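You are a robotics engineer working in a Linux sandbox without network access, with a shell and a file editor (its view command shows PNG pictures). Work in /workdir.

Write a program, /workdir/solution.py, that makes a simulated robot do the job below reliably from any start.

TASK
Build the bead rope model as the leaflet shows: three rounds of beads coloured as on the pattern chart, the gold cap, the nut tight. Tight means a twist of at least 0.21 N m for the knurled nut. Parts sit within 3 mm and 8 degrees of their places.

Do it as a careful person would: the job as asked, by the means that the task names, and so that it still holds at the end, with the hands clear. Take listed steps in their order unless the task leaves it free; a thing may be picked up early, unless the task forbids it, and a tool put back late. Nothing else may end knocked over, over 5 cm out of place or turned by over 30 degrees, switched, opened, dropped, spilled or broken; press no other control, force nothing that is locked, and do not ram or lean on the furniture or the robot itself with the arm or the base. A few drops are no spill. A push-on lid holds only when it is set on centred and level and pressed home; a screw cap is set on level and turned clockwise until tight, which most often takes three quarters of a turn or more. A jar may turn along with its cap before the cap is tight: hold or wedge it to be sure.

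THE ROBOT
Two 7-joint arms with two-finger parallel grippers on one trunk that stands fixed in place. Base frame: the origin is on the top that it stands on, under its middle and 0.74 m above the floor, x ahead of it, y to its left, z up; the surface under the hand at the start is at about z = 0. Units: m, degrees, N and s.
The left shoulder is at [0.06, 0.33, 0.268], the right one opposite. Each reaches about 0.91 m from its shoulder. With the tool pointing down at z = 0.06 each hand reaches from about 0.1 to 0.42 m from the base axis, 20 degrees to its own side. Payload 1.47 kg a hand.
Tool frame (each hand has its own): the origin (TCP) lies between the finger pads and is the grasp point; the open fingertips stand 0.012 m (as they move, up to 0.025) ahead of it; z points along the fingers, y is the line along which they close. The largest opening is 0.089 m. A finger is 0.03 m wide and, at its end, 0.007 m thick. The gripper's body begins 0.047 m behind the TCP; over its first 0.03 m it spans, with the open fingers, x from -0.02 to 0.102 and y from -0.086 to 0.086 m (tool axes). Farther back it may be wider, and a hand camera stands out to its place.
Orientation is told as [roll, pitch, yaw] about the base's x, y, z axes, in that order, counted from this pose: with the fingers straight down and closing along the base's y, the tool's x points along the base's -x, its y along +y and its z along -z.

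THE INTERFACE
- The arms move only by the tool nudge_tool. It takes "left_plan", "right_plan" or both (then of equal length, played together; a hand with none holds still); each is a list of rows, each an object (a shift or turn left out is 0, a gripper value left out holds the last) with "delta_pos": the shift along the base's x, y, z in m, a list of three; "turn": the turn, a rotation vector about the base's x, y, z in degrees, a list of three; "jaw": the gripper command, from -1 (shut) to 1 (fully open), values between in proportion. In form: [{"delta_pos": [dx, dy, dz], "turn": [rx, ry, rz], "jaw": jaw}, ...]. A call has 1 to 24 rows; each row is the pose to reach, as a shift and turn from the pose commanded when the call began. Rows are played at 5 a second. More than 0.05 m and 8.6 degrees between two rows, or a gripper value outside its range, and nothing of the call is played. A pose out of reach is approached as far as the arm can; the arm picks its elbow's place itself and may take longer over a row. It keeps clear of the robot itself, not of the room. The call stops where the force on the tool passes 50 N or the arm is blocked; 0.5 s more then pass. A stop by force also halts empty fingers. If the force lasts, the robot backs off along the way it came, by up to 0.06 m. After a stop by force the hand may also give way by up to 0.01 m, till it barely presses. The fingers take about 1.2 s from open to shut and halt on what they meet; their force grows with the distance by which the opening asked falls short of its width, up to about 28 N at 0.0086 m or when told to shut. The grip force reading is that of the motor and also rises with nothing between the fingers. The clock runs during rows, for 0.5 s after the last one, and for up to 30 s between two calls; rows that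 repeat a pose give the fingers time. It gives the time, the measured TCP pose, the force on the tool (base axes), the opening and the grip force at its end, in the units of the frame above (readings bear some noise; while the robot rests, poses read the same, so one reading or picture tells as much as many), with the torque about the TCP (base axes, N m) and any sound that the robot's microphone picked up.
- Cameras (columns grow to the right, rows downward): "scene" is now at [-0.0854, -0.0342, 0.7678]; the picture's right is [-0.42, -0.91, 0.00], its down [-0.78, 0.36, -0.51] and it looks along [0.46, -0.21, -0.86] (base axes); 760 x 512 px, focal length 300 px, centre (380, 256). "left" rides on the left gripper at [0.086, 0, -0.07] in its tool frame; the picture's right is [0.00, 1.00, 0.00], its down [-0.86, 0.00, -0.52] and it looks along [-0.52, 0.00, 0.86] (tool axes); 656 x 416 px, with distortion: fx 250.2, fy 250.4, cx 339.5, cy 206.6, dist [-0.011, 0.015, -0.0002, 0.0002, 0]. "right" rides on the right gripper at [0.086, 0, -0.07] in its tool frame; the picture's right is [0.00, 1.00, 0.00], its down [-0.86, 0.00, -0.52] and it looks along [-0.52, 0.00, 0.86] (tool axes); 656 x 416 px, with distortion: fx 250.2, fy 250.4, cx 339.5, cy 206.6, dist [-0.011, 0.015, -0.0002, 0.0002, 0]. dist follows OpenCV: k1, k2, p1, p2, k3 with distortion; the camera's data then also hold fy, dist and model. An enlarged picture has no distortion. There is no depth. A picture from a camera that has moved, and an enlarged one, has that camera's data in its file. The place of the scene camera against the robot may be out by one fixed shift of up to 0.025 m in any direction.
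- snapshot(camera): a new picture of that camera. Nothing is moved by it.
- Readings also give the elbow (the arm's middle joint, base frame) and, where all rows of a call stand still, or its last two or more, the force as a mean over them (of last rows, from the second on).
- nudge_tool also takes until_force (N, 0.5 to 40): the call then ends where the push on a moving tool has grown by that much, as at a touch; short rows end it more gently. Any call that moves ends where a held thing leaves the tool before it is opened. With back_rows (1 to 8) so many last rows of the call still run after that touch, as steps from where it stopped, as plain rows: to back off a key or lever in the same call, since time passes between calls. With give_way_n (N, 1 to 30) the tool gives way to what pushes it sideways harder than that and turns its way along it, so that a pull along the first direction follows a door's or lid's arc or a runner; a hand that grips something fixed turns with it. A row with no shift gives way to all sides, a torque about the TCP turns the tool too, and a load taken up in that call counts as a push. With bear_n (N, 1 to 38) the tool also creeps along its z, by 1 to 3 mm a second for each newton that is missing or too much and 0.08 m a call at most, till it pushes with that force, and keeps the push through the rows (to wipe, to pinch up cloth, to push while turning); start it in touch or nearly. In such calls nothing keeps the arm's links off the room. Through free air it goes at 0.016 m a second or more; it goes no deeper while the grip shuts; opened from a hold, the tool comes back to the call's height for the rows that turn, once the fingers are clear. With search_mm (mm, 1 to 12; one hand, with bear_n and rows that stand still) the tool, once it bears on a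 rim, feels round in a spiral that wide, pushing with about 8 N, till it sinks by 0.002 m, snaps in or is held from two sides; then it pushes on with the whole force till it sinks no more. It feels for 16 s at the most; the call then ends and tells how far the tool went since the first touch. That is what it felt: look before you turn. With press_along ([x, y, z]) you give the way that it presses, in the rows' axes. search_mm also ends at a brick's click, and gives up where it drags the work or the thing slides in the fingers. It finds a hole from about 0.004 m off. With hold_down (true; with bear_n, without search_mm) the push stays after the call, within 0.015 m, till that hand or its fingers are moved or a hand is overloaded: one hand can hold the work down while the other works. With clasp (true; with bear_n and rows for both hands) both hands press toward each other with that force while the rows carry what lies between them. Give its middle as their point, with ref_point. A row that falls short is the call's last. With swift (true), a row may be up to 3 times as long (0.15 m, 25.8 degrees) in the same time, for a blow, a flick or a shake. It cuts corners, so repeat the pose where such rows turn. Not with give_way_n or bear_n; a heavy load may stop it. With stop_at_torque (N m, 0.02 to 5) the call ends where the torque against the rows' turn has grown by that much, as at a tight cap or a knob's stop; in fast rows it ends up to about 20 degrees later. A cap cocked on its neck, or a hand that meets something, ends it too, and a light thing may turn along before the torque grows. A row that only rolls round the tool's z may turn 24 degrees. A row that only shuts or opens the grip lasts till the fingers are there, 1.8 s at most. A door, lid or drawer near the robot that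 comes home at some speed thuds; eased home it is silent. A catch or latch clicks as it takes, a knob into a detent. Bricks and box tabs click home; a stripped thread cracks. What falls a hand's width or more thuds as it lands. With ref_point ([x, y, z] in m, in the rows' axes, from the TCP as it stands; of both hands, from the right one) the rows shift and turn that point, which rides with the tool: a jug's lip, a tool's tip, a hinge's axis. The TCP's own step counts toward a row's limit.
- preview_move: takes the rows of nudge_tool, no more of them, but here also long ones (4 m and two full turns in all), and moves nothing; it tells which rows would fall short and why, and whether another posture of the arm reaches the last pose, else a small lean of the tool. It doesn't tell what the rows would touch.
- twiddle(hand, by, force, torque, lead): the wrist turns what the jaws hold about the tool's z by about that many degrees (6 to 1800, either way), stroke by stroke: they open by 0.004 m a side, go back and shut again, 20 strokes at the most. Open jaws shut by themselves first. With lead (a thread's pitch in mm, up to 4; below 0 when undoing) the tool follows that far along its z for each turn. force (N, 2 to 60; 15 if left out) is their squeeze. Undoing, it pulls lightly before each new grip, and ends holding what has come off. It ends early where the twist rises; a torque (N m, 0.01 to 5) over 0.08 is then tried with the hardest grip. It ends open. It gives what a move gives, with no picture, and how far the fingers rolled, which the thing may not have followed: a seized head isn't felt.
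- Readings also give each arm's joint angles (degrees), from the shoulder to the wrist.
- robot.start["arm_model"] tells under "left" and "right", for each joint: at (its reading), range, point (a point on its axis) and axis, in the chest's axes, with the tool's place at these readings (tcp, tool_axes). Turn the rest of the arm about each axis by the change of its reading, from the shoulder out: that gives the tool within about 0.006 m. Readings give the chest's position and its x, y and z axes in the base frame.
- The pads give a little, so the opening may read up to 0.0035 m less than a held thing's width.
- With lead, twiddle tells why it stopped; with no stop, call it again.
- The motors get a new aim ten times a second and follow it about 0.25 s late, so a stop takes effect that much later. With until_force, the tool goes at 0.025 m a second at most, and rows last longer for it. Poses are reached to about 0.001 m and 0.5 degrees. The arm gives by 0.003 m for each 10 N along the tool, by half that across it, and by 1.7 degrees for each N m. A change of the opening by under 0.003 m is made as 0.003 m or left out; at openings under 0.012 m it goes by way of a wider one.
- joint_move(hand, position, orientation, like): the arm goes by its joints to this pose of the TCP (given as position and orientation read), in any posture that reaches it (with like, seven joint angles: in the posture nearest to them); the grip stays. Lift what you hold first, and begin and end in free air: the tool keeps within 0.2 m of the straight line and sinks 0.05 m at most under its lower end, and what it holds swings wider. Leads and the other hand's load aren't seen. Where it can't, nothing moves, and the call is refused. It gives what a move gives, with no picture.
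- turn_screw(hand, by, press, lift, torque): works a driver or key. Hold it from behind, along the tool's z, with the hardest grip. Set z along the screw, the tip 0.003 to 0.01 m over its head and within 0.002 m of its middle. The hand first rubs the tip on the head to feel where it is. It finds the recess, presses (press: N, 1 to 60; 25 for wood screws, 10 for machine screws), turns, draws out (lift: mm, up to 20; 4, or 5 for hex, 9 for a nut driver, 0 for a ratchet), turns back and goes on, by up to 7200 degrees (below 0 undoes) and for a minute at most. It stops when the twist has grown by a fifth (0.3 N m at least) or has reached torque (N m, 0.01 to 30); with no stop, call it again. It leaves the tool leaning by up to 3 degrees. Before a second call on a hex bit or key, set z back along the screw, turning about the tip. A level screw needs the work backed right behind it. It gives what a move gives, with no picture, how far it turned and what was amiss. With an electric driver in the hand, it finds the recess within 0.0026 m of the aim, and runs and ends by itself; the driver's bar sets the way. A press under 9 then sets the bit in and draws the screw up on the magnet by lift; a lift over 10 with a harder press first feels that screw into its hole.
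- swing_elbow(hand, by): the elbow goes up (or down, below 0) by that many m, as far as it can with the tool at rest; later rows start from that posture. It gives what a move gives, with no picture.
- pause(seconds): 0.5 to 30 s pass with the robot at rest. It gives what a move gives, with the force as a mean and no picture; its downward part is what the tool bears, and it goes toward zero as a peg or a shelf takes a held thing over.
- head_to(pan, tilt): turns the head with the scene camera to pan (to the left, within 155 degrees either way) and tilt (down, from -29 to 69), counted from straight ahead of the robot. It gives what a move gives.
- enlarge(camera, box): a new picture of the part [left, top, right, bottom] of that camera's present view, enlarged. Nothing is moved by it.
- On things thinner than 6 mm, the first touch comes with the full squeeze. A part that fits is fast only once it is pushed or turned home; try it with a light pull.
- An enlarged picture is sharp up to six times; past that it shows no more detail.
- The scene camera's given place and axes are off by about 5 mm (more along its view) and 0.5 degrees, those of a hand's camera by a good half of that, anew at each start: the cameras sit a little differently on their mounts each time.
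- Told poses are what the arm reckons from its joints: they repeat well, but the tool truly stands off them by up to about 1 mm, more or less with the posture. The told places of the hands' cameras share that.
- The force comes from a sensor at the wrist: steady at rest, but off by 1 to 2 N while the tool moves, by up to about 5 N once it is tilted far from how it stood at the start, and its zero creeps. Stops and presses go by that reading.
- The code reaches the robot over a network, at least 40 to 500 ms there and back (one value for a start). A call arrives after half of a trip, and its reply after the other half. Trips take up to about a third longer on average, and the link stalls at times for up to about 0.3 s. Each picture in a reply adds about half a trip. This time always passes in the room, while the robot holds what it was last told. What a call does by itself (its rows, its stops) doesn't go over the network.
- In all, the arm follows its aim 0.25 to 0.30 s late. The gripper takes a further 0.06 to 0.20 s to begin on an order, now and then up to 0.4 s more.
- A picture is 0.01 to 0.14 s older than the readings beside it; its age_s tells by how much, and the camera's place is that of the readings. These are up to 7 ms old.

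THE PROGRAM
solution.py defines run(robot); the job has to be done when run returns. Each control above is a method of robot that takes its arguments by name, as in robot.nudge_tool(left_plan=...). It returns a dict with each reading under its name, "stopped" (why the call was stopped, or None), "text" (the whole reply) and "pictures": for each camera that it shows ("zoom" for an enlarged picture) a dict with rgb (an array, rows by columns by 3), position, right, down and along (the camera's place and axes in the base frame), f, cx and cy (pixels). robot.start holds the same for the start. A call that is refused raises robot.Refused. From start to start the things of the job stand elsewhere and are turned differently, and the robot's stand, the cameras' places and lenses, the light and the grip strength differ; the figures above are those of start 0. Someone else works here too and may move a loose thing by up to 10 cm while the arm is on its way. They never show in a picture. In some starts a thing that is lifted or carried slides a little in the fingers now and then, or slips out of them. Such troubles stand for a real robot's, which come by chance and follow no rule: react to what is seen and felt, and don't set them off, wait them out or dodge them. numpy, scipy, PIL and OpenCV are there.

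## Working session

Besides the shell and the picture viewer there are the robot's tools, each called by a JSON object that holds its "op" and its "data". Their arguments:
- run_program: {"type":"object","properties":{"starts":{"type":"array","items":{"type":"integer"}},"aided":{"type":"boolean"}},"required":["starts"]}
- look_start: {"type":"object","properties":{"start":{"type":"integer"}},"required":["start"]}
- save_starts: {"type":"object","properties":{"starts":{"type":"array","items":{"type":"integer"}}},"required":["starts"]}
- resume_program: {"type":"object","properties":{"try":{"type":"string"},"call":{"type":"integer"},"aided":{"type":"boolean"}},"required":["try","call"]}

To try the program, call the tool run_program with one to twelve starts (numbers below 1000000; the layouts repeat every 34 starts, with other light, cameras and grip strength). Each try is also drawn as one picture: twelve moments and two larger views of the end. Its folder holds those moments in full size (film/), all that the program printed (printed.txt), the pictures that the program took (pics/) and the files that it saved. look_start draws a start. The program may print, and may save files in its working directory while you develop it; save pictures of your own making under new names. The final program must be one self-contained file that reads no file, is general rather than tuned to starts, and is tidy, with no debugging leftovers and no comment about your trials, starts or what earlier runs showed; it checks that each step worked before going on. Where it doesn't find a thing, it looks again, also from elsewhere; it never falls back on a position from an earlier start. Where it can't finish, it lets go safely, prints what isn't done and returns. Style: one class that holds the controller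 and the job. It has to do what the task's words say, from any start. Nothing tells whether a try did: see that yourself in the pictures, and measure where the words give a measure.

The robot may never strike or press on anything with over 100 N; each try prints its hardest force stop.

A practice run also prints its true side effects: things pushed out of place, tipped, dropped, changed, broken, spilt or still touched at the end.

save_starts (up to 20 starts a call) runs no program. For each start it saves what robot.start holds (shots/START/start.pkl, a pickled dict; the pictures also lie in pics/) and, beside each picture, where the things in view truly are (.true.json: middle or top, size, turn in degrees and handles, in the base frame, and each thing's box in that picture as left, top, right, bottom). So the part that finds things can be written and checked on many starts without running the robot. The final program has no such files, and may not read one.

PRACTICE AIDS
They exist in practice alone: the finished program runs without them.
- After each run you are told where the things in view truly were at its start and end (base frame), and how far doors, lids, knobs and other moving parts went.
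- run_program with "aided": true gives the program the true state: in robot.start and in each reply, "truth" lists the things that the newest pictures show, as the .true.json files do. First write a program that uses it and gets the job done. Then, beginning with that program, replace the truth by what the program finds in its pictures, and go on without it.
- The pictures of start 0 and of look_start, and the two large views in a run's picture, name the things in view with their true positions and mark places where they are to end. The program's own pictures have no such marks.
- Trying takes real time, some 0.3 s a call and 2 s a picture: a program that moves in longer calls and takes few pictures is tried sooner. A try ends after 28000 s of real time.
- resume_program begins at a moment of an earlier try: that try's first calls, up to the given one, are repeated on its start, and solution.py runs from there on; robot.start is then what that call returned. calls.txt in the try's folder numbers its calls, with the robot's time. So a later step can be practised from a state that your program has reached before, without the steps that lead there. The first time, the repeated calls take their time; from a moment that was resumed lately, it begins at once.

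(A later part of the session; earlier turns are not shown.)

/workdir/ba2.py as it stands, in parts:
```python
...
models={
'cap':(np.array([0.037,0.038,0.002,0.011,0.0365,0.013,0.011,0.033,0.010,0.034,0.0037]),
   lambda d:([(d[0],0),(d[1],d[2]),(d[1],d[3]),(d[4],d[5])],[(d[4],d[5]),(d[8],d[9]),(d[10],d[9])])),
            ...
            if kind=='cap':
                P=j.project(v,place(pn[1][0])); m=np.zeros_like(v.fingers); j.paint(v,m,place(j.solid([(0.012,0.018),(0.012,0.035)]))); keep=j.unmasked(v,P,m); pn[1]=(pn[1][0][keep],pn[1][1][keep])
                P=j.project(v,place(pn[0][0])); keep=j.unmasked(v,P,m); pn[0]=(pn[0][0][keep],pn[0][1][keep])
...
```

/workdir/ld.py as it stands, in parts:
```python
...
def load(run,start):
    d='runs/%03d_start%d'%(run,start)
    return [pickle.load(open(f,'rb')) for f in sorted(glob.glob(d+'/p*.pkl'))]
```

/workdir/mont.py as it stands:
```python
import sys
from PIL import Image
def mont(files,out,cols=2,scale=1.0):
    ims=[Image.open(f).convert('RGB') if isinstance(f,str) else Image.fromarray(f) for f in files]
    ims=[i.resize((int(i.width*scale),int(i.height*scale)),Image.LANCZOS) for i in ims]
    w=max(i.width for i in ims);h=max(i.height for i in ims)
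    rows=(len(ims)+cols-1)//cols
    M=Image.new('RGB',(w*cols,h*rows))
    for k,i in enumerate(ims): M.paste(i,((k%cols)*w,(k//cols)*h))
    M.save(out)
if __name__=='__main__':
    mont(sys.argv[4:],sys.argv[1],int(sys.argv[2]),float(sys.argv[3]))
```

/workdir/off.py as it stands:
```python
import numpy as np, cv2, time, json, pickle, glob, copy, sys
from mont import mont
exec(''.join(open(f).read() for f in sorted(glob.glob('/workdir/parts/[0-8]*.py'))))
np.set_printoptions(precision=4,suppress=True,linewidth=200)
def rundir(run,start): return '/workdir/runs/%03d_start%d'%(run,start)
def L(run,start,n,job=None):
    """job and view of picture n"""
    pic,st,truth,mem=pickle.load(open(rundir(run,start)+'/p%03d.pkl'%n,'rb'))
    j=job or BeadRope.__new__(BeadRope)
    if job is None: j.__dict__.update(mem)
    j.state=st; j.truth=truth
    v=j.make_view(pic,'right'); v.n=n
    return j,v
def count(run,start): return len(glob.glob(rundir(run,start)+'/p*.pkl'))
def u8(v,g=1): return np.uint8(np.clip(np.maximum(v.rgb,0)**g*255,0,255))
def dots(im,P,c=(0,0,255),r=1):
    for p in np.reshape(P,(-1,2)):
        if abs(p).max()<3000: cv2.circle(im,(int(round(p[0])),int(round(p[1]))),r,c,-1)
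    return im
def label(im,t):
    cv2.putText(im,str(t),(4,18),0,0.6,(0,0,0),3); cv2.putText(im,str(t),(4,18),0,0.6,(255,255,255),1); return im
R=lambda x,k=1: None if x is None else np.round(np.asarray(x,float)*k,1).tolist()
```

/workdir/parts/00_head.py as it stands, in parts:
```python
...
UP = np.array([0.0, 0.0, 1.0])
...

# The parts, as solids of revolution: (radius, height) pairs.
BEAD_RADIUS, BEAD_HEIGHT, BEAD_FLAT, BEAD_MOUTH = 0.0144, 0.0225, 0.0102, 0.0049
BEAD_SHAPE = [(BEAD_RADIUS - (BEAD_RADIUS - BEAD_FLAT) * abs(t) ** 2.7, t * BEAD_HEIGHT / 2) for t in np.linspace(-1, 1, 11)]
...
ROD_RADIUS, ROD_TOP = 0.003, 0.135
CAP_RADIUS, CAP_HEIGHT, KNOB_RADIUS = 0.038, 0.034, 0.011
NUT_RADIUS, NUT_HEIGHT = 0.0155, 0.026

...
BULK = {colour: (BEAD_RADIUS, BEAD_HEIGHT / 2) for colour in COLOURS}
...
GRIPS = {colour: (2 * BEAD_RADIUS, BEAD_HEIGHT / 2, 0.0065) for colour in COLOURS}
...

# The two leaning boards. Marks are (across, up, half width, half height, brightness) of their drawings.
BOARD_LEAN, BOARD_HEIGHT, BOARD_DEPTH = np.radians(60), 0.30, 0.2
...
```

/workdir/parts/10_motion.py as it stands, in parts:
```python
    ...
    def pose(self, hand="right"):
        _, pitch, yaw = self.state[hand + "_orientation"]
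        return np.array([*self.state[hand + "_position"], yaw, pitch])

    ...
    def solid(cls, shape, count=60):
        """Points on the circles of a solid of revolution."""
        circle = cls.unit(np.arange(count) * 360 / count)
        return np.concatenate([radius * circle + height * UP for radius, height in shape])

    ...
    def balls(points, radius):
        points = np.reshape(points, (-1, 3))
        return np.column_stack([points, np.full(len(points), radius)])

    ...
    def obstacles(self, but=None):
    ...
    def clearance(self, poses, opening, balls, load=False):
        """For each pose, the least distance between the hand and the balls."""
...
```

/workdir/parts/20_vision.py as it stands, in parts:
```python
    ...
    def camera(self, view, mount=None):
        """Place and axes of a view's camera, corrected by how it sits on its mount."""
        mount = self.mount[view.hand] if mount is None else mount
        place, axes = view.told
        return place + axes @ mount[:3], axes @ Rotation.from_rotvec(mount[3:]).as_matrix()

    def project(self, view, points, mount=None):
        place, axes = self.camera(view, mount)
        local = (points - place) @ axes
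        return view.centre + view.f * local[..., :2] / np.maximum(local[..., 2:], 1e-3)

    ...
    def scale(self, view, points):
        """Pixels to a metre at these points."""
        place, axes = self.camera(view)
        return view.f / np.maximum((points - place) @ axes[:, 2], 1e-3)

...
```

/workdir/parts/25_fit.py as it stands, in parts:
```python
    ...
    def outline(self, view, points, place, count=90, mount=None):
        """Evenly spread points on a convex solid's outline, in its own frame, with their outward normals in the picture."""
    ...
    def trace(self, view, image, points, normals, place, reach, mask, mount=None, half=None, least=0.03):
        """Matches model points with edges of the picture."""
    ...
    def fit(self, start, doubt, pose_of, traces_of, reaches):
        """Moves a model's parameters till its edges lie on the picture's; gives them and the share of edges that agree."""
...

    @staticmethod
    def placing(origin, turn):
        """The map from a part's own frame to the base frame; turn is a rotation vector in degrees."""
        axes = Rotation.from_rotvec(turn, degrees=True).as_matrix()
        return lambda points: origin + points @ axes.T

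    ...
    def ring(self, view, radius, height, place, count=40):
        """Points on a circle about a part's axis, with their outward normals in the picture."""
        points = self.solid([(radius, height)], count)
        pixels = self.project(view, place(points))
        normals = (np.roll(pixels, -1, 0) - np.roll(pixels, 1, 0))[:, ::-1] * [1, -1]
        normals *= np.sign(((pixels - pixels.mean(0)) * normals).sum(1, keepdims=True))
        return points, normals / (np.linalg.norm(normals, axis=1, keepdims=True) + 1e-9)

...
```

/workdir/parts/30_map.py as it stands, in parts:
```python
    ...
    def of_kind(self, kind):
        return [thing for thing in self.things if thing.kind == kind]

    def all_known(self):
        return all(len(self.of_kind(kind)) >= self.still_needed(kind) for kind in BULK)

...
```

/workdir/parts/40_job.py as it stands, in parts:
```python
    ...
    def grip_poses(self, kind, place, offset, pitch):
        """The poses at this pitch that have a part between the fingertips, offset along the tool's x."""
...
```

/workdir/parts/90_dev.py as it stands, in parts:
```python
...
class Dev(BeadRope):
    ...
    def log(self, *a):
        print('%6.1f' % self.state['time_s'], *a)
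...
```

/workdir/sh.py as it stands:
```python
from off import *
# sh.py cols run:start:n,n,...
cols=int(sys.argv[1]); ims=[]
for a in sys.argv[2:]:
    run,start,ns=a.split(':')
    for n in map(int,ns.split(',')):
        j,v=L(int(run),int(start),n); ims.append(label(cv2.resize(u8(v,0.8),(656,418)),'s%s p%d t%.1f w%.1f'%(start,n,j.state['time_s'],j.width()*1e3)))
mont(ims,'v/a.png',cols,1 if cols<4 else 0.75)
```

View /workdir/v/a.png

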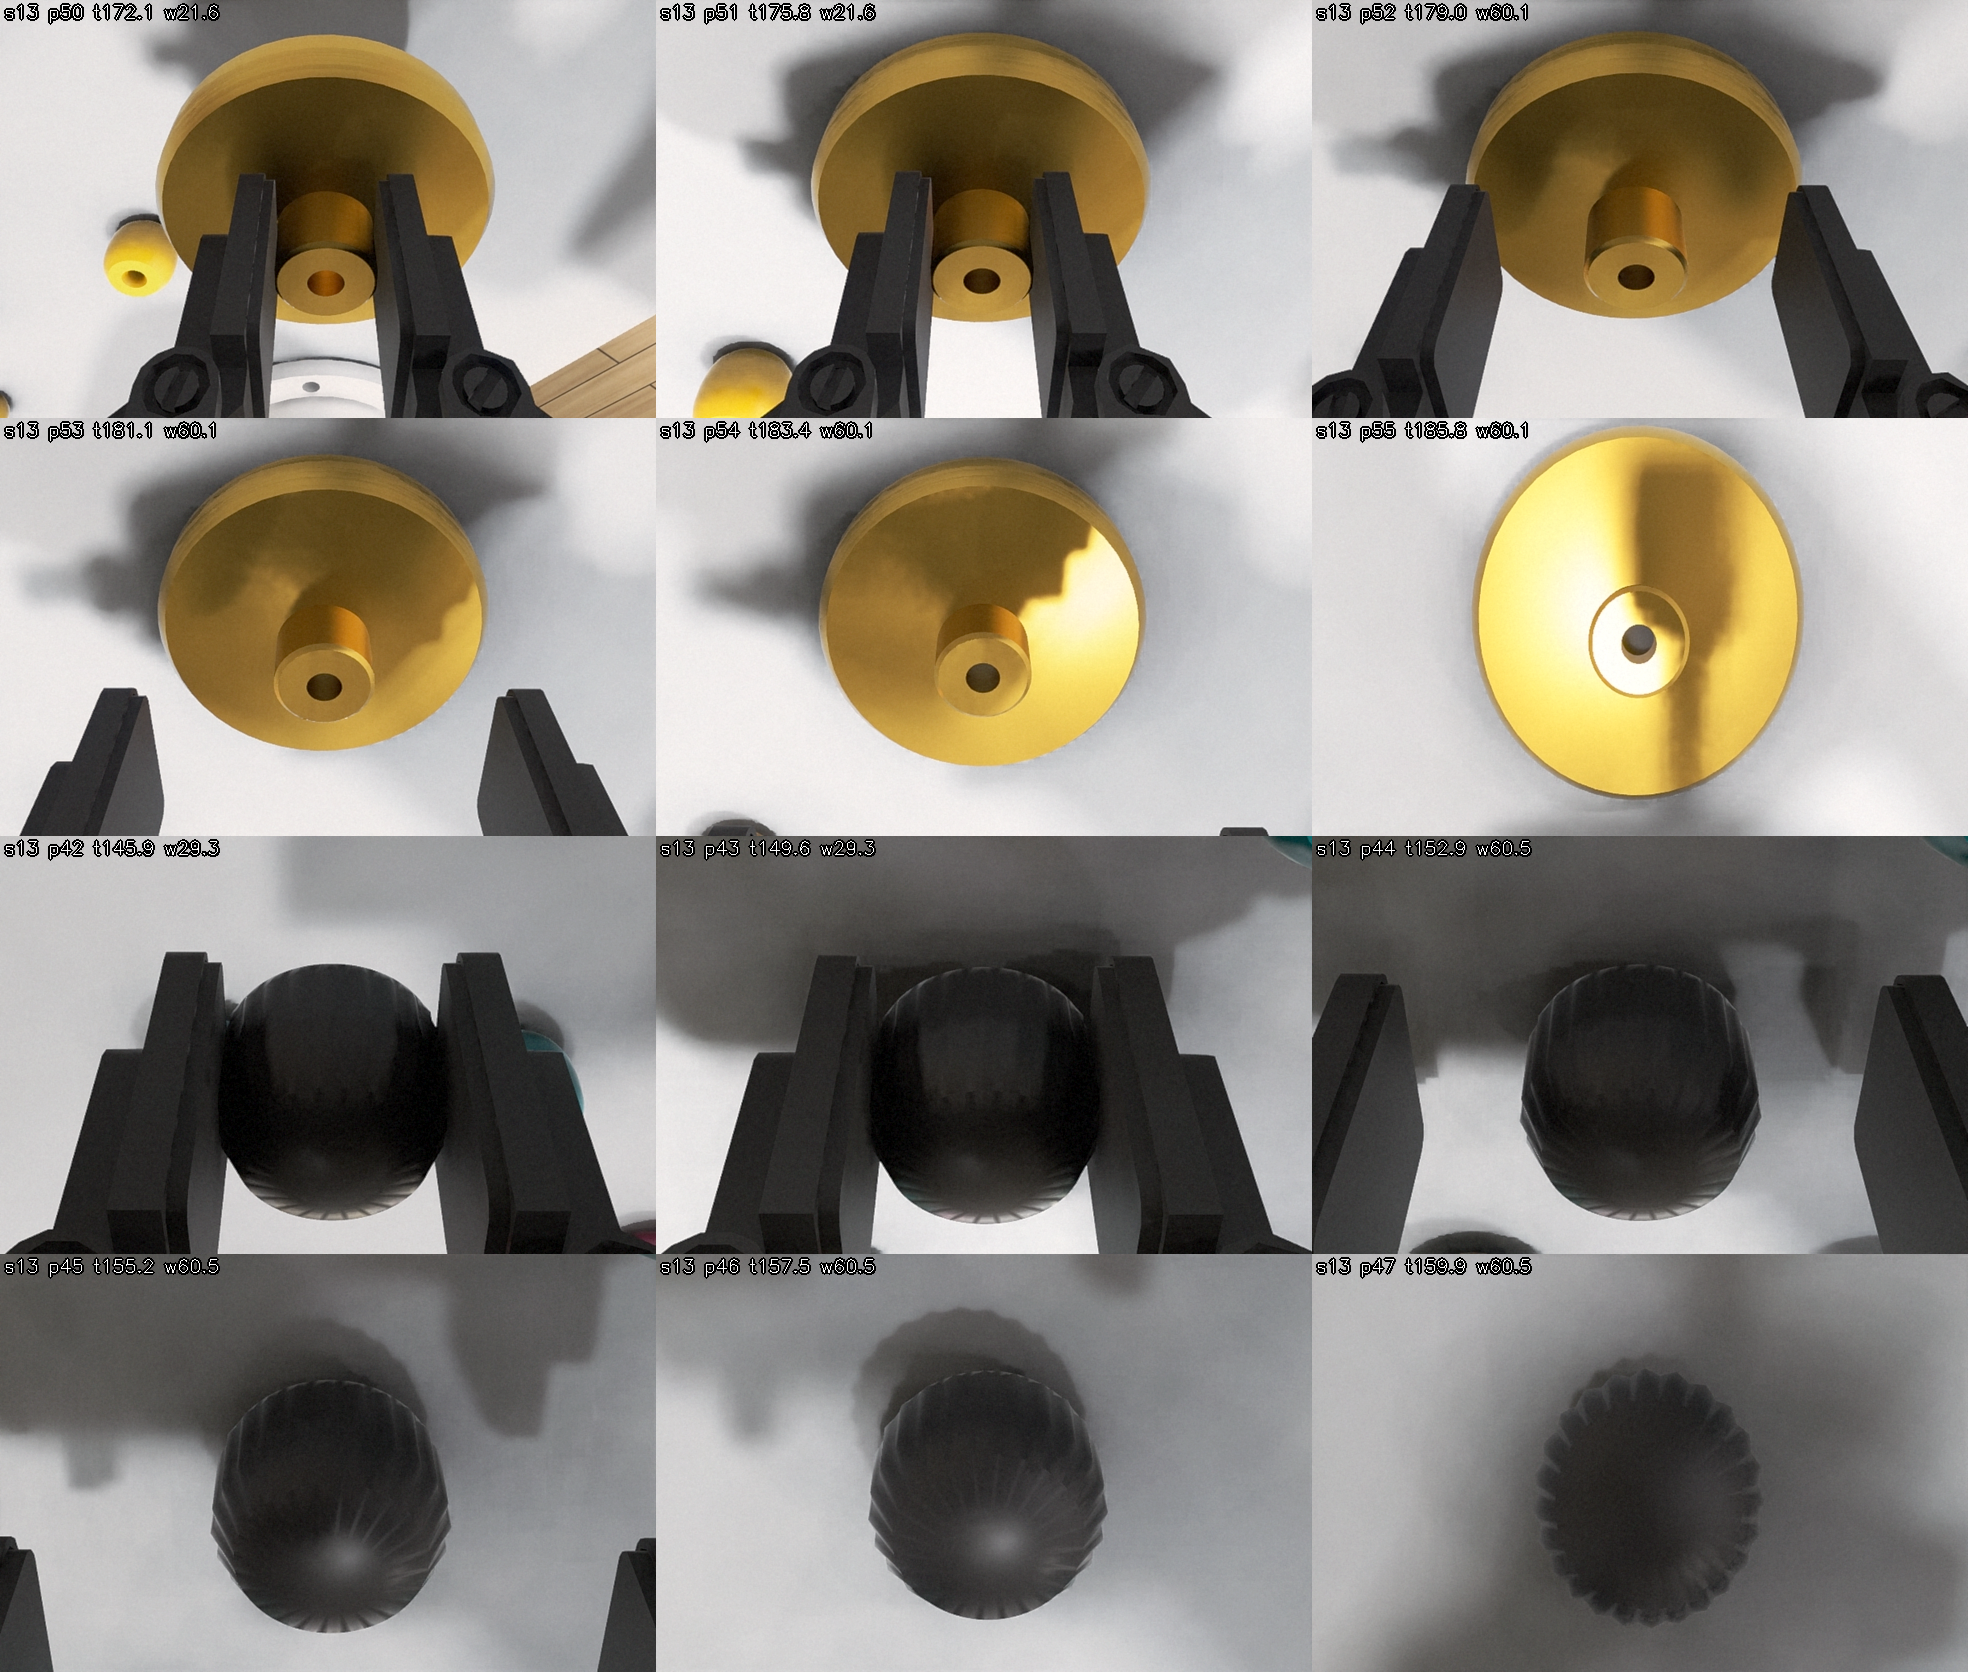

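```bash
cd /workdir && cat > t8.py <<'E'
from off import *
B=pickle.load(open('ba.pkl','rb'))
pix={52:(1635-1312,277),53:(324,687-418),54:(983-656,677-418),55:(1638-1312,643-418)}
A=[];b=[]
for n,p in pix.items():
    j,v=L(10,13,n); j.mount['right']=B[13][:6]
    o,ax=j.camera(v); r=ax@np.append((np.array(p)*v.size/[656,418]-v.centre)/v.f,1); r/=np.linalg.norm(r)
    M=np.eye(3)-np.outer(r,r); A.append(M); b.append(M@o)
x=np.linalg.lstsq(np.vstack(A),np.concatenate(b),rcond=None)[0]; print(x)
j,v=L(10,13,52); j.mount['right']=B[13][:6]
o,ax=j.camera(v)
# points along the vertical plane through the axis, toward the camera: find (r,z) with left/right widths
for name,top,half in (('rim',(323,73),158),('knobtop',(323,248),47),):
    print(name,v.f,j.scale(v,x))
E
python3 t8.py
sed -i 's/np.array(\[0.037,0.038,0.002,0.011,0.0365,0.013,0.011,0.033,0.010,0.034,0.0037\])/np.array([0.037,0.038,0.002,0.014,0.0365,0.016,0.011,0.038,0.010,0.039,0.0037])/' ba2.py
sed -i 's/\[(0.012,0.018),(0.012,0.035)\]/[(0.012,0.018),(0.012,0.04)]/' ba2.py; rm -f v/a.png; python3 ba2.py
```

```text
[ 0.2841 -0.3486  0.0351]
rim 564.8 4819.106592544111
knobtop 564.8 4819.106592544111
cap [0.037  0.0404 0.0012 0.0017 0.0379 0.0158 0.011  0.038  0.01   0.0351 0.0038] [-0.0046  0.0007 -0.0033 -0.0031] 0.1481577841397273
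nut [0.0128 0.0151 0.007  0.0161 0.0122 0.0237 0.006  0.0255 0.026 ] [-0.0023  0.0001 -0.0035  0.0003] 0.40278238119728493
```

View /workdir/v/a.png

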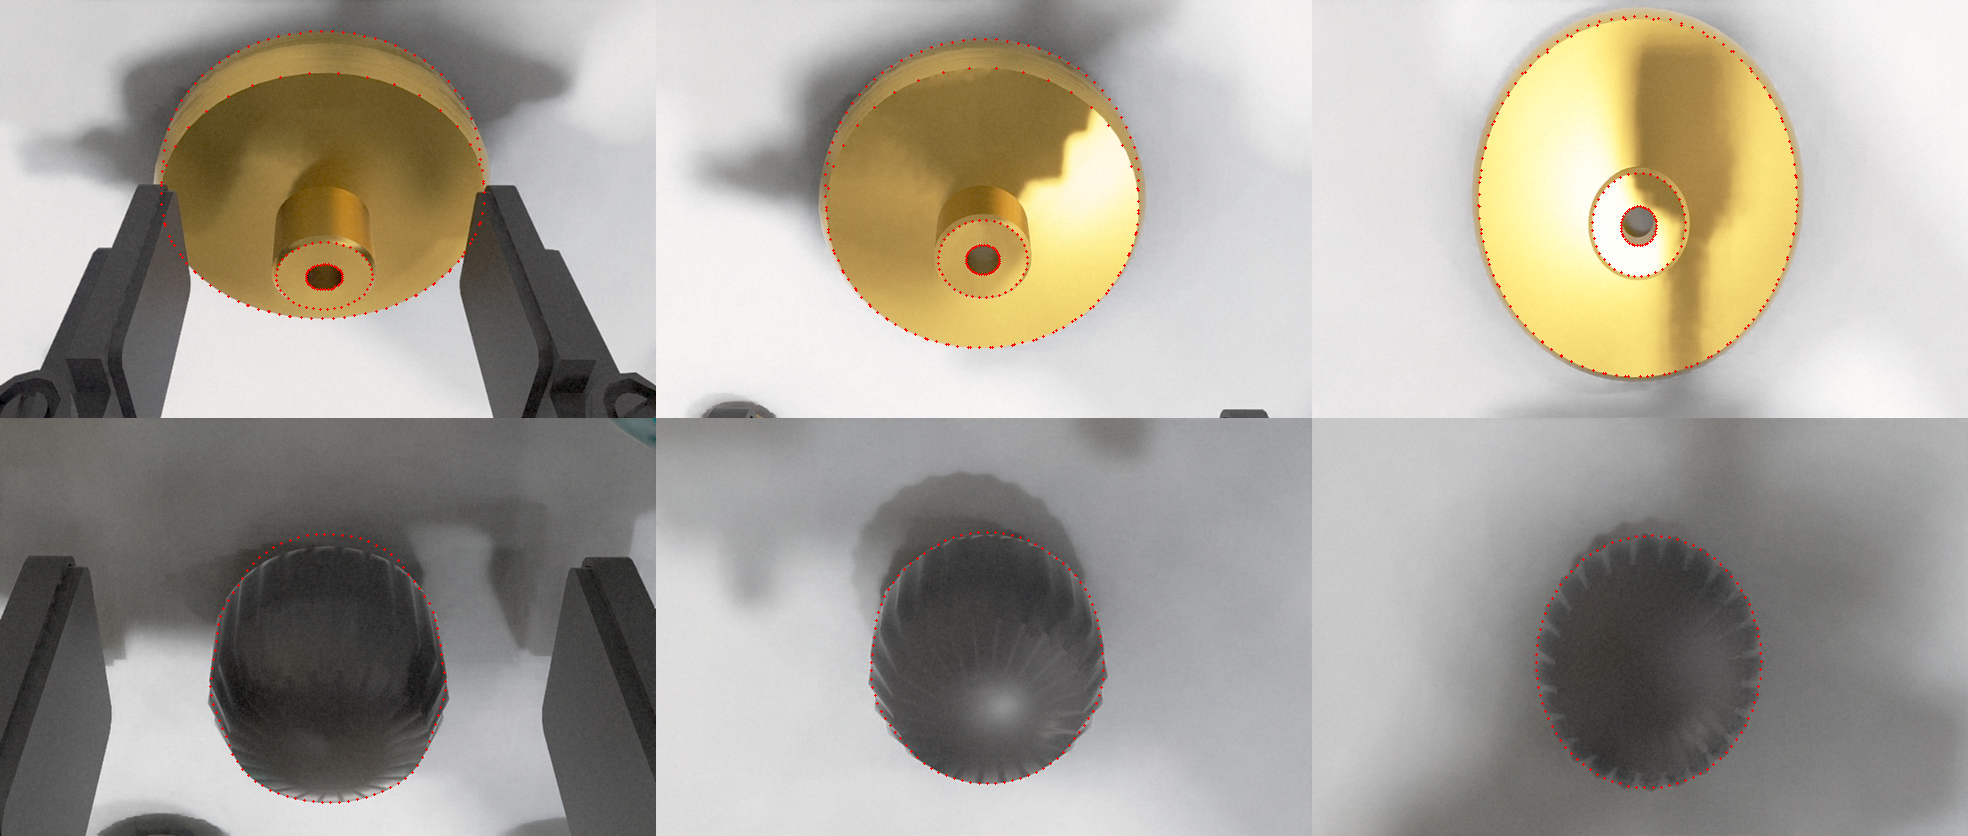

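```bash
cd /workdir && head -30 runs/010_start10/printed.txt; cat > t8.py <<'E'
from off import *
for n in range(14,count(10,10)+1):
    j,v=L(10,10,n); print(n,R(j.pose(),[1e3,1e3,1e3,1,1]),len(j.things),[R(t.place,1e3) for t in j.of_kind('nut')], R(j.stand,[1e3,1e3,1]))
j,v=L(10,10,count(10,10)); j.held=None
for t in j.things: print(t.kind,R(t.place,1e3))
print(j.boards)
for thing in j.of_kind('nut'):
  for pitch in (0,10,-10,20):
    poses=j.grip_poses('nut',thing.place,0,pitch); print(pitch,R(j.clearance(poses,0.046,j.obstacles(but=thing)),1e3))
E
python3 t8.py
```

```text
TAG 16 stand
TAG 17 stand
TAG 18 stand
TAG 19 stand
TAG 20 stand
TAG 21 stand
TAG 22 stand
TAG 23 stand
TAG 26 held yellow
0.0172
 101.9 REPLY nudge_tool stopped in row 1 (right hand): the held thing left the tool; the commanded pose is now the measured one | right_position: [0.2906, -0.3041, 0.0828] / right_orientation: [0.0, 0.0, 176.5] / right_wrist_force: [0.0, 0.0, 0.2] / right_ft_torque: [-0.01, 0.01, 0.0] / right_gripper_width: 0.0172 / right_finger_force: 0.1 / right joints allow a turn about the tool's z of: [70.0, -230.0] / stopped in row 1 (right hand): the held thing left the tool; the commanded pose is now the measured one
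TAG 27 down yellow
0.0172 [-0.2, 0.0, 0.2]
TAG 28 free yellow
TAG 29 free yellow
TAG 30 free yellow
TAG 31 free yellow
TAG 34 held teal
0.0279
TAG 35 down teal
0.0279 [-0.1, 0.1, -0.1]
TAG 36 free teal
TAG 37 free teal
TAG 38 free teal
TAG 39 free teal
Traceback (most recent call last):
  File "solution.py", line 1098, in run
    if s.take(kind, -0.005 if kind in COLOURS else 0, 180): break
       ~~~~~~^^^^^^^^^^^^^^^^^^^^^^^^^^^^^^^^^^^^^^^^^^^^^
  File "solution.py", line 930, in take
14 [393.7, -229.9, 199.9, 56.8, 0.1] 0 [] [386.0, -230.0, 0.0]
15 [573.0, -423.5, 389.8, 39.7, -0.1] 0 [] [387.9, -226.4, 16.3]
16 [379.3, -265.2, 165.8, 77.3, 0.1] 20 [[516.8, -397.6, 13.0]] [387.9, -226.4, -43.7]
17 [388.0, -226.1, 299.5, 77.7, -0.1] 20 [[516.8, -397.6, 13.0]] [387.9, -226.4, -43.7]
18 [310.1, -209.3, 300.5, 167.4, 0.1] 20 [[516.8, -397.6, 13.0]] [387.9, -226.4, -43.7]
19 [358.0, -220.2, 164.8, 167.4, 0.1] 20 [[516.8, -397.6, 13.0]] [387.9, -226.4, -43.7]
20 [396.4, -186.5, 164.4, -102.3, -0.1] 20 [[516.8, -397.6, 13.0]] [387.9, -226.4, -43.7]
21 [409.4, -128.8, 240.5, -102.4, 0.1] 20 [[516.8, -397.6, 13.0]] [387.9, -226.4, -43.7]
22 [499.4, -272.3, 240.4, -22.5, 0.0] 20 [[516.8, -397.6, 13.0]] [387.9, -226.4, -43.7]
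23 [387.5, -226.6, 164.8, -22.5, 0.0] 20 [[516.8, -397.6, 13.0]] [387.9, -226.4, -43.7]
24 [328.9, -299.9, 189.8, 176.7, 0.1] 20 [[516.8, -397.6, 13.0]] [387.9, -226.4, -43.7]
25 [290.1, -304.7, 89.1, 176.8, -0.2] 20 [[516.8, -397.6, 13.0]] [387.9, -226.4, -43.7]
26 [290.9, -304.1, 88.9, 176.5, 0.1] 19 [[516.8, -397.6, 13.0]] [387.9, -226.4, -43.7]
27 [290.7, -304.6, 28.5, 176.5, 0.1] 19 [[516.8, -397.6, 13.0]] [387.9, -226.4, -43.7]
28 [290.7, -304.6, 28.4, 176.5, 0.1] 19 [[516.8, -397.6, 13.0]] [387.9, -226.4, -43.7]
29 [290.4, -304.0, 59.3, 176.5, 0.1] 19 [[516.8, -397.6, 13.0]] [387.9, -226.4, -43.7]
30 [291.4, -303.5, 108.6, 176.5, 0.1] 19 [[516.8, -397.6, 13.0]] [387.9, -226.4, -43.7]
31 [210.8, -299.4, 108.7, 176.6, 0.1] 19 [[516.8, -397.6, 13.0]] [387.9, -226.4, -43.7]
32 [433.6, -444.2, 189.7, 162.8, -0.1] 19 [[516.8, -397.6, 13.0]] [387.9, -226.4, -43.7]
33 [434.0, -442.3, 89.9, 163.2, 0.1] 19 [[517.7, -396.8, 13.0]] [387.9, -226.4, -43.7]
34 [434.1, -442.5, 88.9, 163.2, 0.1] 16 [[517.6, -397.2, 13.0]] [387.9, -226.4, -43.7]
35 [433.9, -443.0, 29.6, 163.2, 0.1] 16 [[517.6, -397.2, 13.0]] [387.9, -226.4, -43.7]
36 [433.9, -443.1, 29.5, 163.2, 0.1] 16 [[517.6, -397.2, 13.0]] [387.9, -226.4, -43.7]
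37 [434.8, -441.9, 59.1, 163.2, 0.1] 16 [[517.6, -397.2, 13.0]] [387.9, -226.4, -43.7]
38 [433.4, -443.0, 109.0, 163.2, -0.1] 16 [[517.6, -397.2, 13.0]] [387.9, -226.4, -43.7]
39 [357.9, -418.6, 109.5, 163.2, 0.1] 16 [[517.6, -397.2, 13.0]] [387.9, -226.4, -43.7]
40 [517.3, -396.9, 190.0, 171.7, 0.1] 16 [[517.6, -397.2, 13.0]] [387.9, -226.4, -43.7]
41 [517.4, -398.1, 88.3, 171.7, 0.2] 16 [[518.6, -398.2, 13.0]] [387.9, -226.4, -43.7]
42 [384.2, -590.4, 190.2, -128.7, 0.0] 16 [[384.0, -590.7, 13.0]] [210.0, -726.0, -43.7]
pink [450.8, -358.5, 11.0]
pink [297.6, -369.6, 11.0]
pink [471.4, -505.7, 11.0]
pink [306.2, -6.8, 11.0]
pink [367.9, -610.3, 11.0]
pink [511.9, -656.3, 11.0]
yellow [550.4, -219.0, 11.0]
yellow [429.9, -75.2, 11.0]
yellow [130.6, -239.5, 11.0]
yellow [539.7, -586.1, 11.0]
teal [525.5, -480.2, 11.0]
teal [192.3, -50.8, 11.0]
teal [232.7, 39.4, 11.0]
teal [773.1, -511.3, 11.0]
cap [273.4, -120.8, 12.0]
nut [384.0, -590.7, 13.0]
{'chart': array([  0.6916,  -0.3238, -48.2508]), 'leaflet': array([  0.4506,  -0.0315, -41.4244])}
0 [-15.4, -14.2, -11.6, -7.6, -3.2, -0.2, -2.5, -2.7, -3.3, -2.6, -3.7, -8.1, -12.0, -14.5, -15.4, -15.4, -15.4, -15.4, -15.4, -14.2, -11.6, -7.6, -3.2, 1.2, 5.5, 9.2, 5.0, 0.7, -3.7, -8.1, -12.0, -14.5]
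10 [-15.4, -14.2, -11.7, -8.5, -4.8, -0.6, 3.8, 7.7, 3.3, -1.1, -5.3, -8.9, -12.0, -14.5, -15.4, -15.4, -15.4, -15.4, -15.4, -13.4, -9.0, -4.6, -0.4, 3.8, 2.3, 4.0, 5.8, 3.3, -0.9, -5.2, -9.5, -13.9]
-10 [-15.4, -13.4, -9.0, -5.6, -13.9, -15.8, -20.9, -20.5, -22.3, -22.0, -22.1, -20.4, -14.4, -13.9, -15.4, -15.4, -15.4, -15.4, -15.4, -14.2, -11.7, -8.5, -4.8, -0.6, 3.8, 7.7, 3.3, -1.1, -5.3, -8.9, -12.0, -14.5]
20 [-15.4, -14.1, -11.2, -7.9, -4.2, -0.1, 4.2, 8.0, 3.7, -0.6, -4.7, -8.3, -11.6, -14.4, -15.4, -15.4, -15.4, -15.4, -15.4, -13.8, -16.1, -23.0, -25.5, -31.1, -31.5, -33.4, -32.2, -33.0, -32.5, -32.8, -31.1, -25.3]
```

```bash
cd /workdir && rm -f v/a.png && python3 sh.py 3 10:10:32,33,40,41,42,26
```

```text
(no output)
```

View /workdir/v/a.png

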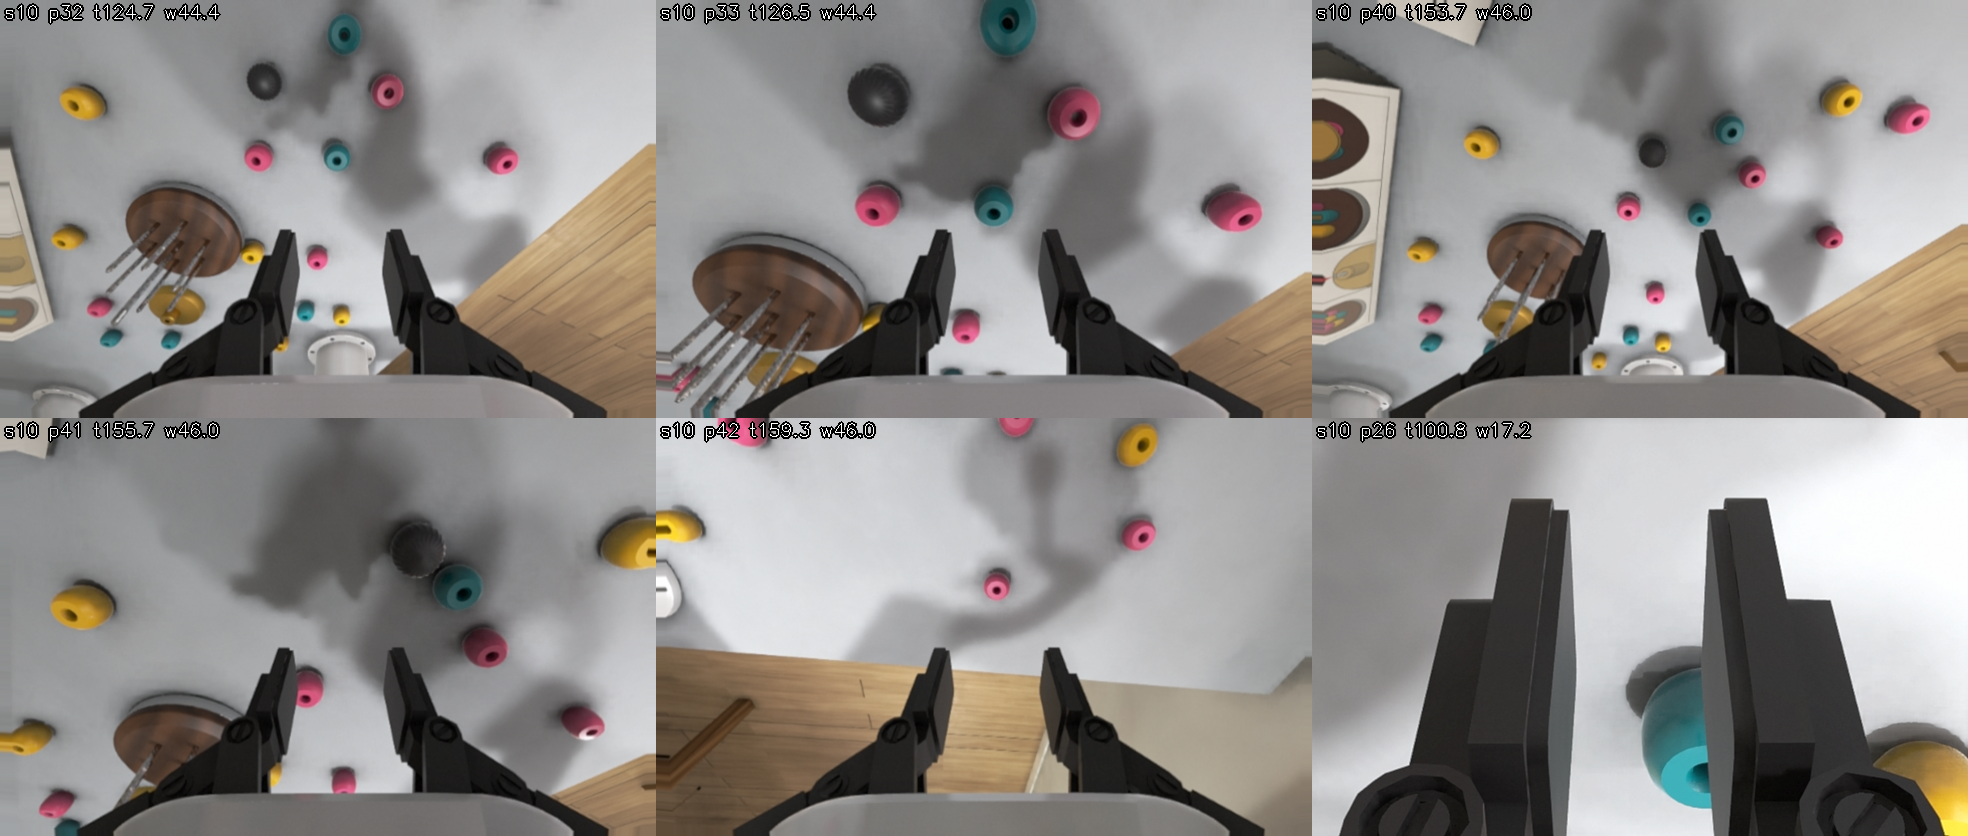

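```bash
cd /workdir && python3 - <<'E'
import re
h=open('parts/00_head.py').read()
a=h.index("# The parts, as solids"); b=h.index("# The two leaning boards")
h=h[:a]+'''# The stand: a wooden disc with six pins round a rod. Shapes are solids of revolution, as (radius, height) pairs.
STAND_SHAPE = [(0.0677, 0.012), (0.0677, 0.02), (0.057, 0.028)]
STAND_RADIUS, STAND_FLOOR = 0.068, 0.028
PIN_RING, PIN_RADIUS, PIN_TOP = 0.033, 0.0025, 0.102
ROD_RADIUS, ROD_TOP = 0.003, 0.135

# The parts. A part's middle lies on its axis, at the height `middle` over its foot; it is gripped there, where it is
# `width` wide, with the fingertips `depth` lower. Its rings are the circles that show as edges on its top.
BEAD = SimpleNamespace(radius=0.0144, height=0.0225, middle=0.01125, width=0.0288, depth=0.0065,
                       shape=[(0.0144 - 0.0042 * abs(t) ** 2.7, 0.01125 * (t + 1)) for t in np.linspace(-1, 1, 11)],
                       rings=[(0.0102, 0.0225), (0.0049, 0.0225)])
CAP = SimpleNamespace(radius=0.0405, height=0.035, middle=0.029, width=0.022, depth=0.006,
                      shape=[(0.0403, 0.001), (0.0405, 0.007), (0.038, 0.0158)],
                      rings=[(0.0379, 0.0158), (0.01, 0.0351), (0.0038, 0.0351)])
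NUT = SimpleNamespace(radius=0.0153, height=0.026, middle=0.011, width=0.0306, depth=0.007,
                      shape=[(0.0135, 0), (0.0151, 0.003), (0.0151, 0.0161), (0.0122, 0.0237), (0.006, 0.0255)], rings=[])
COLOURS = ("pink", "yellow", "teal")
PARTS = dict(dict.fromkeys(COLOURS, BEAD), cap=CAP, nut=NUT)
HUES = {"pink": (-45, 0), "yellow": (31, 68), "teal": (160, 205), "wood": (8, 30)}
BLOB_HEIGHT = 0.012

'''+h[b:]
open('parts/00_head.py','w').write(h)
import glob
for f in glob.glob('parts/[1-9]*.py'):
    s=open(f).read()
    s=s.replace('BEAD_RADIUS','BEAD.radius').replace('BEAD_HEIGHT','BEAD.height').replace('CAP_RADIUS','CAP.radius').replace('NUT_RADIUS','NUT.radius')
    s=s.replace('for kind in BULK','for kind in PARTS')
    s=re.sub(r'BULK\[([\w.]+)\]\[0\]',r'PARTS[\1].radius',s)
    s=re.sub(r'GRIPS\[([\w.]+)\]\[0\]',r'PARTS[\1].width',s)
    s=re.sub(r'GRIPS\[([\w.]+)\]\[1\]',r'PARTS[\1].middle',s)
    s=re.sub(r'GRIPS\[([\w.]+)\]\[2\]',r'PARTS[\1].depth',s)
    open(f,'w').write(s)
E
grep -n "BULK\|GRIPS\|BEAD_" parts/*; python3 - <<'E'
import pickle
pic,st,truth,mem=pickle.load(open('/workdir/runs/010_start13/p026.pkl','rb'))
print(truth[:3]); print(st)
pic,st,truth,mem=pickle.load(open('/workdir/runs/010_start13/p042.pkl','rb'))
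print([t['name'] for t in truth]);print([t for t in truth if 'nut' in t['name']])
pic,st,truth,mem=pickle.load(open('/workdir/runs/010_start13/p050.pkl','rb'))
print([t['name'] for t in truth]);print([t for t in truth if 'cap' in t['name']])
E
```

```text
parts/10_motion.py:155:                size, height, _ = GRIPS[thing.kind]
parts/20_vision.py:199:        radius, height = BULK[kind]
parts/25_fit.py:185:            points, normals = self.outline(view, self.solid(BEAD_SHAPE, 48), place, 70)
parts/25_fit.py:188:                points, normals = self.ring(view, BEAD_MOUTH, BEAD.height / 2, place)
parts/40_job.py:16:        size, height, depth = GRIPS[kind]
[{'name': 'pin stand', 'centre': [0.358, -0.162, 0.068], 'size': [0.136, 0.136, 0.135], 'yaw': 35.0, 'tilt': 0, 'foot_top_z': [0.0, 0.135]}, {'name': 'pink model bead', 'centre': [0.406, -0.327, 0.011], 'size': [0.029, 0.029, 0.022], 'yaw': 111.0, 'tilt': 0, 'foot_top_z': [0.0, 0.022]}, {'name': 'yellow model bead', 'centre': [0.208, -0.268, 0.011], 'size': [0.029, 0.029, 0.022], 'yaw': 36.0, 'tilt': 0, 'foot_top_z': [0.0, 0.022]}]
{'stopped': None, 'time_s': 89.5, 'left_position': [0.2697, 0.1698, 0.5494], 'left_orientation': [0.1, -0.1, 20.0], 'left_wrist_force': [0.1, 0.2, -0.1], 'left_ft_torque': [-0.04, 0.02, 0.0], 'left_gripper_width': 0.0888, 'left_finger_force': 0.1, 'left_joint angles': [-1.8, -26.7, 20.7, 83.1, 10.6, 121.7, -137.5], 'left_elbow': [-0.0269, 0.3089, 0.5519], 'right_position': [0.4918, -0.2044, 0.09], 'right_orientation': [0.1, -0.1, -163.9], 'right_wrist_force': [0.3, 0.4, 0.1], 'right_ft_torque': [-0.05, 0.04, 0.01], 'right_gripper_width': 0.0268, 'right_finger_force': 24.6, 'right_joint angles': [-9.4, 9.4, 25.7, 131.6, -6.5, 40.1, 4.9], 'right_elbow': [0.1573, -0.3231, 0.5489], 'chest position':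 [0.0001, -0.0, 0.2681], 'chest axes': [[1.0, 0.0, 0.0], [0.0, 1.0, 0.0], [0.0, 0.0, 1.0]], 'head pan, tilt': [-20.7, 61.3], "left joints allow a turn about the tool's z of": [50.0, -350.0], "right joints allow a turn about the tool's z of": [170.0, -220.0], 'left_mean force': [0.15, 0.14, 0.04], 'right_mean force': [0.08, 0.09, 0.04]}
['pin stand', 'pink model bead', 'yellow model bead', 'teal model bead', 'pink model bead', 'yellow model bead', 'teal model bead', 'teal model bead', 'pink model bead', 'yellow model bead', 'teal model bead', 'pink model bead', 'yellow model bead', 'yellow model bead', 'teal model bead', 'pink model bead']
[]
['pin stand', 'pink model bead', 'yellow model bead', 'teal model bead', 'pink model bead', 'yellow model bead', 'teal model bead', 'teal model bead', 'pink model bead', 'yellow model bead', 'teal model bead', 'pink model bead', 'yellow model bead', 'yellow model bead', 'teal model bead', 'pink model bead']
[]
```

```bash
cd /workdir && python3 - <<'E'
s=open('parts/25_fit.py').read()
a=s.index("    @staticmethod\n    def colourfulness")
s=s[:a]+'''    def fit_part(self, view, kind, middle, axis, moves, doubt, reaches=(10, 6, 3, 2), mask=None):
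        """A part's middle and axis in the base frame, from a guess, with the share of its edges that agree.

        The moves are the directions in which it may be shifted (three) and the lines about which it may be turned (two).
        """
        part, upright = PARTS[kind], Rotation.align_vectors([axis], [UP])[0]
        shade, body = np.log(view.rgb + 0.05) / 3, self.solid(part.shape, 48)
        mask = view.fingers if mask is None else mask

        def pose_of(values):
            turn = Rotation.from_rotvec(values[3:] @ moves[3:], degrees=True) * upright
            return self.placing(middle + values[:3] @ moves[:3] - turn.apply(part.middle * UP), turn.as_rotvec(degrees=True)), None

        def traces_of(values, reach):
            place = pose_of(values)[0]
            foot, top = place(np.array([0 * UP, part.height * UP]))
            faces = (self.camera(view)[0] - top) @ (top - foot) > 0.1 * part.height * np.linalg.norm(self.camera(view)[0] - top)
            lines = [self.outline(view, body, place, 50)] + [self.ring(view, *ring, place) for ring in part.rings if faces]
            return [t for line in lines for t in self.trace(view, shade, *line, place, reach, mask)]

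        values, share = self.fit(np.zeros(5), doubt, pose_of, traces_of, reaches)
        found, above = pose_of(values)[0](np.array([part.middle * UP, (part.middle + 1) * UP]))
        return SimpleNamespace(kind=kind, middle=found, axis=above - found, share=share)
'''
open('parts/25_fit.py','w').write(s)
s=open('parts/10_motion.py').read()
s=s.replace('''                size, height, _ = GRIPS[thing.kind]
                balls.append(self.balls(foot + UP * height, size / 2 + 0.001))''','''                balls.append(self.balls(foot + UP * PARTS[thing.kind].middle, PARTS[thing.kind].width / 2 + 0.001))''')
open('parts/10_motion.py','w').write(s)
s=open('parts/20_vision.py').read()
s=s.replace("radius, height = BULK[kind]","radius, height = PARTS[kind].radius, BLOB_HEIGHT")
open('parts/20_vision.py','w').write(s)
s=open('parts/40_job.py').read()
s=s.replace("size, height, depth = GRIPS[kind]","size, height, depth = PARTS[kind].width, PARTS[kind].middle, PARTS[kind].depth")
open('parts/40_job.py','w').write(s)
E
cat > t9.py <<'E'
from off import *
B=pickle.load(open('ba.pkl','rb'))
def draw(j,v,f,c=(255,0,0),im=None):
    im=u8(v,0.6).copy() if im is None else im; part=PARTS[f.kind]; T=Rotation.align_vectors([f.axis],[UP])[0]
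    place=j.placing(f.middle-f.axis*part.middle,T.as_rotvec(degrees=True))
    for q in [j.outline(v,j.solid(part.shape,48),place,70)]+[j.ring(v,*r,place) for r in part.rings]: dots(im,j.project(v,place(q[0])),c)
    return im
if __name__=='__main__':
  ims=[]
  for s,ns in ((13,(26,27,34,35,42,43,50,51)),(8,(28,29,36,37,44,45,52,53)),(10,(34,35))):
    for n in ns:
        j,v=L(10,s,n); j.mount['right']=B[s][:6]; j,v=L(10,s,n,j)
        p,A=v.tool; h=j.held; t=time.time(); best=None
        if h.kind=='cap': h.middle=h.middle-[0,0,0.001]
        for dx in (-0.004,-0.002,0,0.002,0.004):
            f=j.fit_part(v,h.kind,p+A@(h.middle+[dx,0,0]),A@h.axis,np.vstack([A.T,A.T[:2]]),[0.003,0.001,0.003 if h.kind!='nut' else 0.0001,2,10 if h.kind!='nut' else 1])
            if best is None or f.share>best.share: best=f
        f=best
        print(s,n,h.kind,R(h.middle,1e3),R((f.middle-p)@A,1e3),R(np.degrees(f.axis@A)[:2]),round(f.share,2),round(time.time()-t,2))
        if n%2==0: ims.append(draw(j,v,f))
  mont(ims,'v/a.png',3,1)
E
rm -f v/a.png; python3 t9.py
```

```text
13 26 yellow [-4.9, -0.0, 17.7] [-2.5, 0.0, 13.9] [0.1, -0.1] 0.87 0.08
13 27 yellow [-4.9, -0.0, 17.7] [-2.4, 0.0, 13.8] [0.0, -0.1] 0.88 0.08
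13 34 teal [-4.4, -0.0, 17.6] [-1.8, 0.0, 17.2] [0.4, -0.3] 0.85 0.08
13 35 teal [-4.4, -0.0, 17.6] [-1.4, -0.0, 15.0] [-0.2, -0.1] 0.93 0.09
13 42 nut [-0.2, -0.0, 17.9] [-2.6, 0.0, 17.9] [0.5, 0.1] 0.5 0.04
13 43 nut [-0.2, -0.0, 17.9] [-2.3, 0.0, 17.9] [0.3, -0.5] 0.73 0.04
13 50 cap [-0.3, -0.0, 17.6] [-4.7, -0.0, 17.8] [0.1, -0.2] 0.95 0.1
13 51 cap [-0.3, -0.0, 17.6] [-4.7, -0.0, 17.8] [0.1, -0.1] 0.91 0.09
8 28 yellow [-5.2, 0.0, 18.5] [-3.3, -0.0, 18.0] [0.2, -0.1] 0.94 0.08
8 29 yellow [-5.2, 0.0, 18.5] [-3.0, -0.0, 17.7] [0.1, -0.0] 0.92 0.08
8 36 teal [-5.2, 0.0, 18.1] [-1.6, 0.0, 17.7] [0.6, 1.0] 0.9 0.08
8 37 teal [-5.2, 0.0, 18.1] [-1.3, -0.0, 17.5] [0.5, 0.9] 0.91 0.08
8 44 nut [-0.5, 0.0, 17.9] [-2.8, -0.6, 17.9] [-0.2, 1.2] 0.36 0.04
8 45 nut [-0.5, 0.0, 17.9] [-3.8, 0.0, 17.9] [0.2, -1.6] 0.56 0.04
8 52 cap [-0.4, -0.0, 17.8] [-4.9, -0.1, 18.1] [0.1, 0.3] 0.93 0.1
8 53 cap [-0.4, -0.0, 17.8] [-4.9, -0.1, 18.1] [0.1, 0.3] 0.94 0.09
10 34 teal [-5.4, -0.0, 18.5] [-2.2, -0.0, 18.1] [-0.1, -0.3] 0.82 0.08
10 35 teal [-5.4, -0.0, 18.5] [-1.8, -0.0, 17.9] [-0.4, -0.3] 0.82 0.07
```

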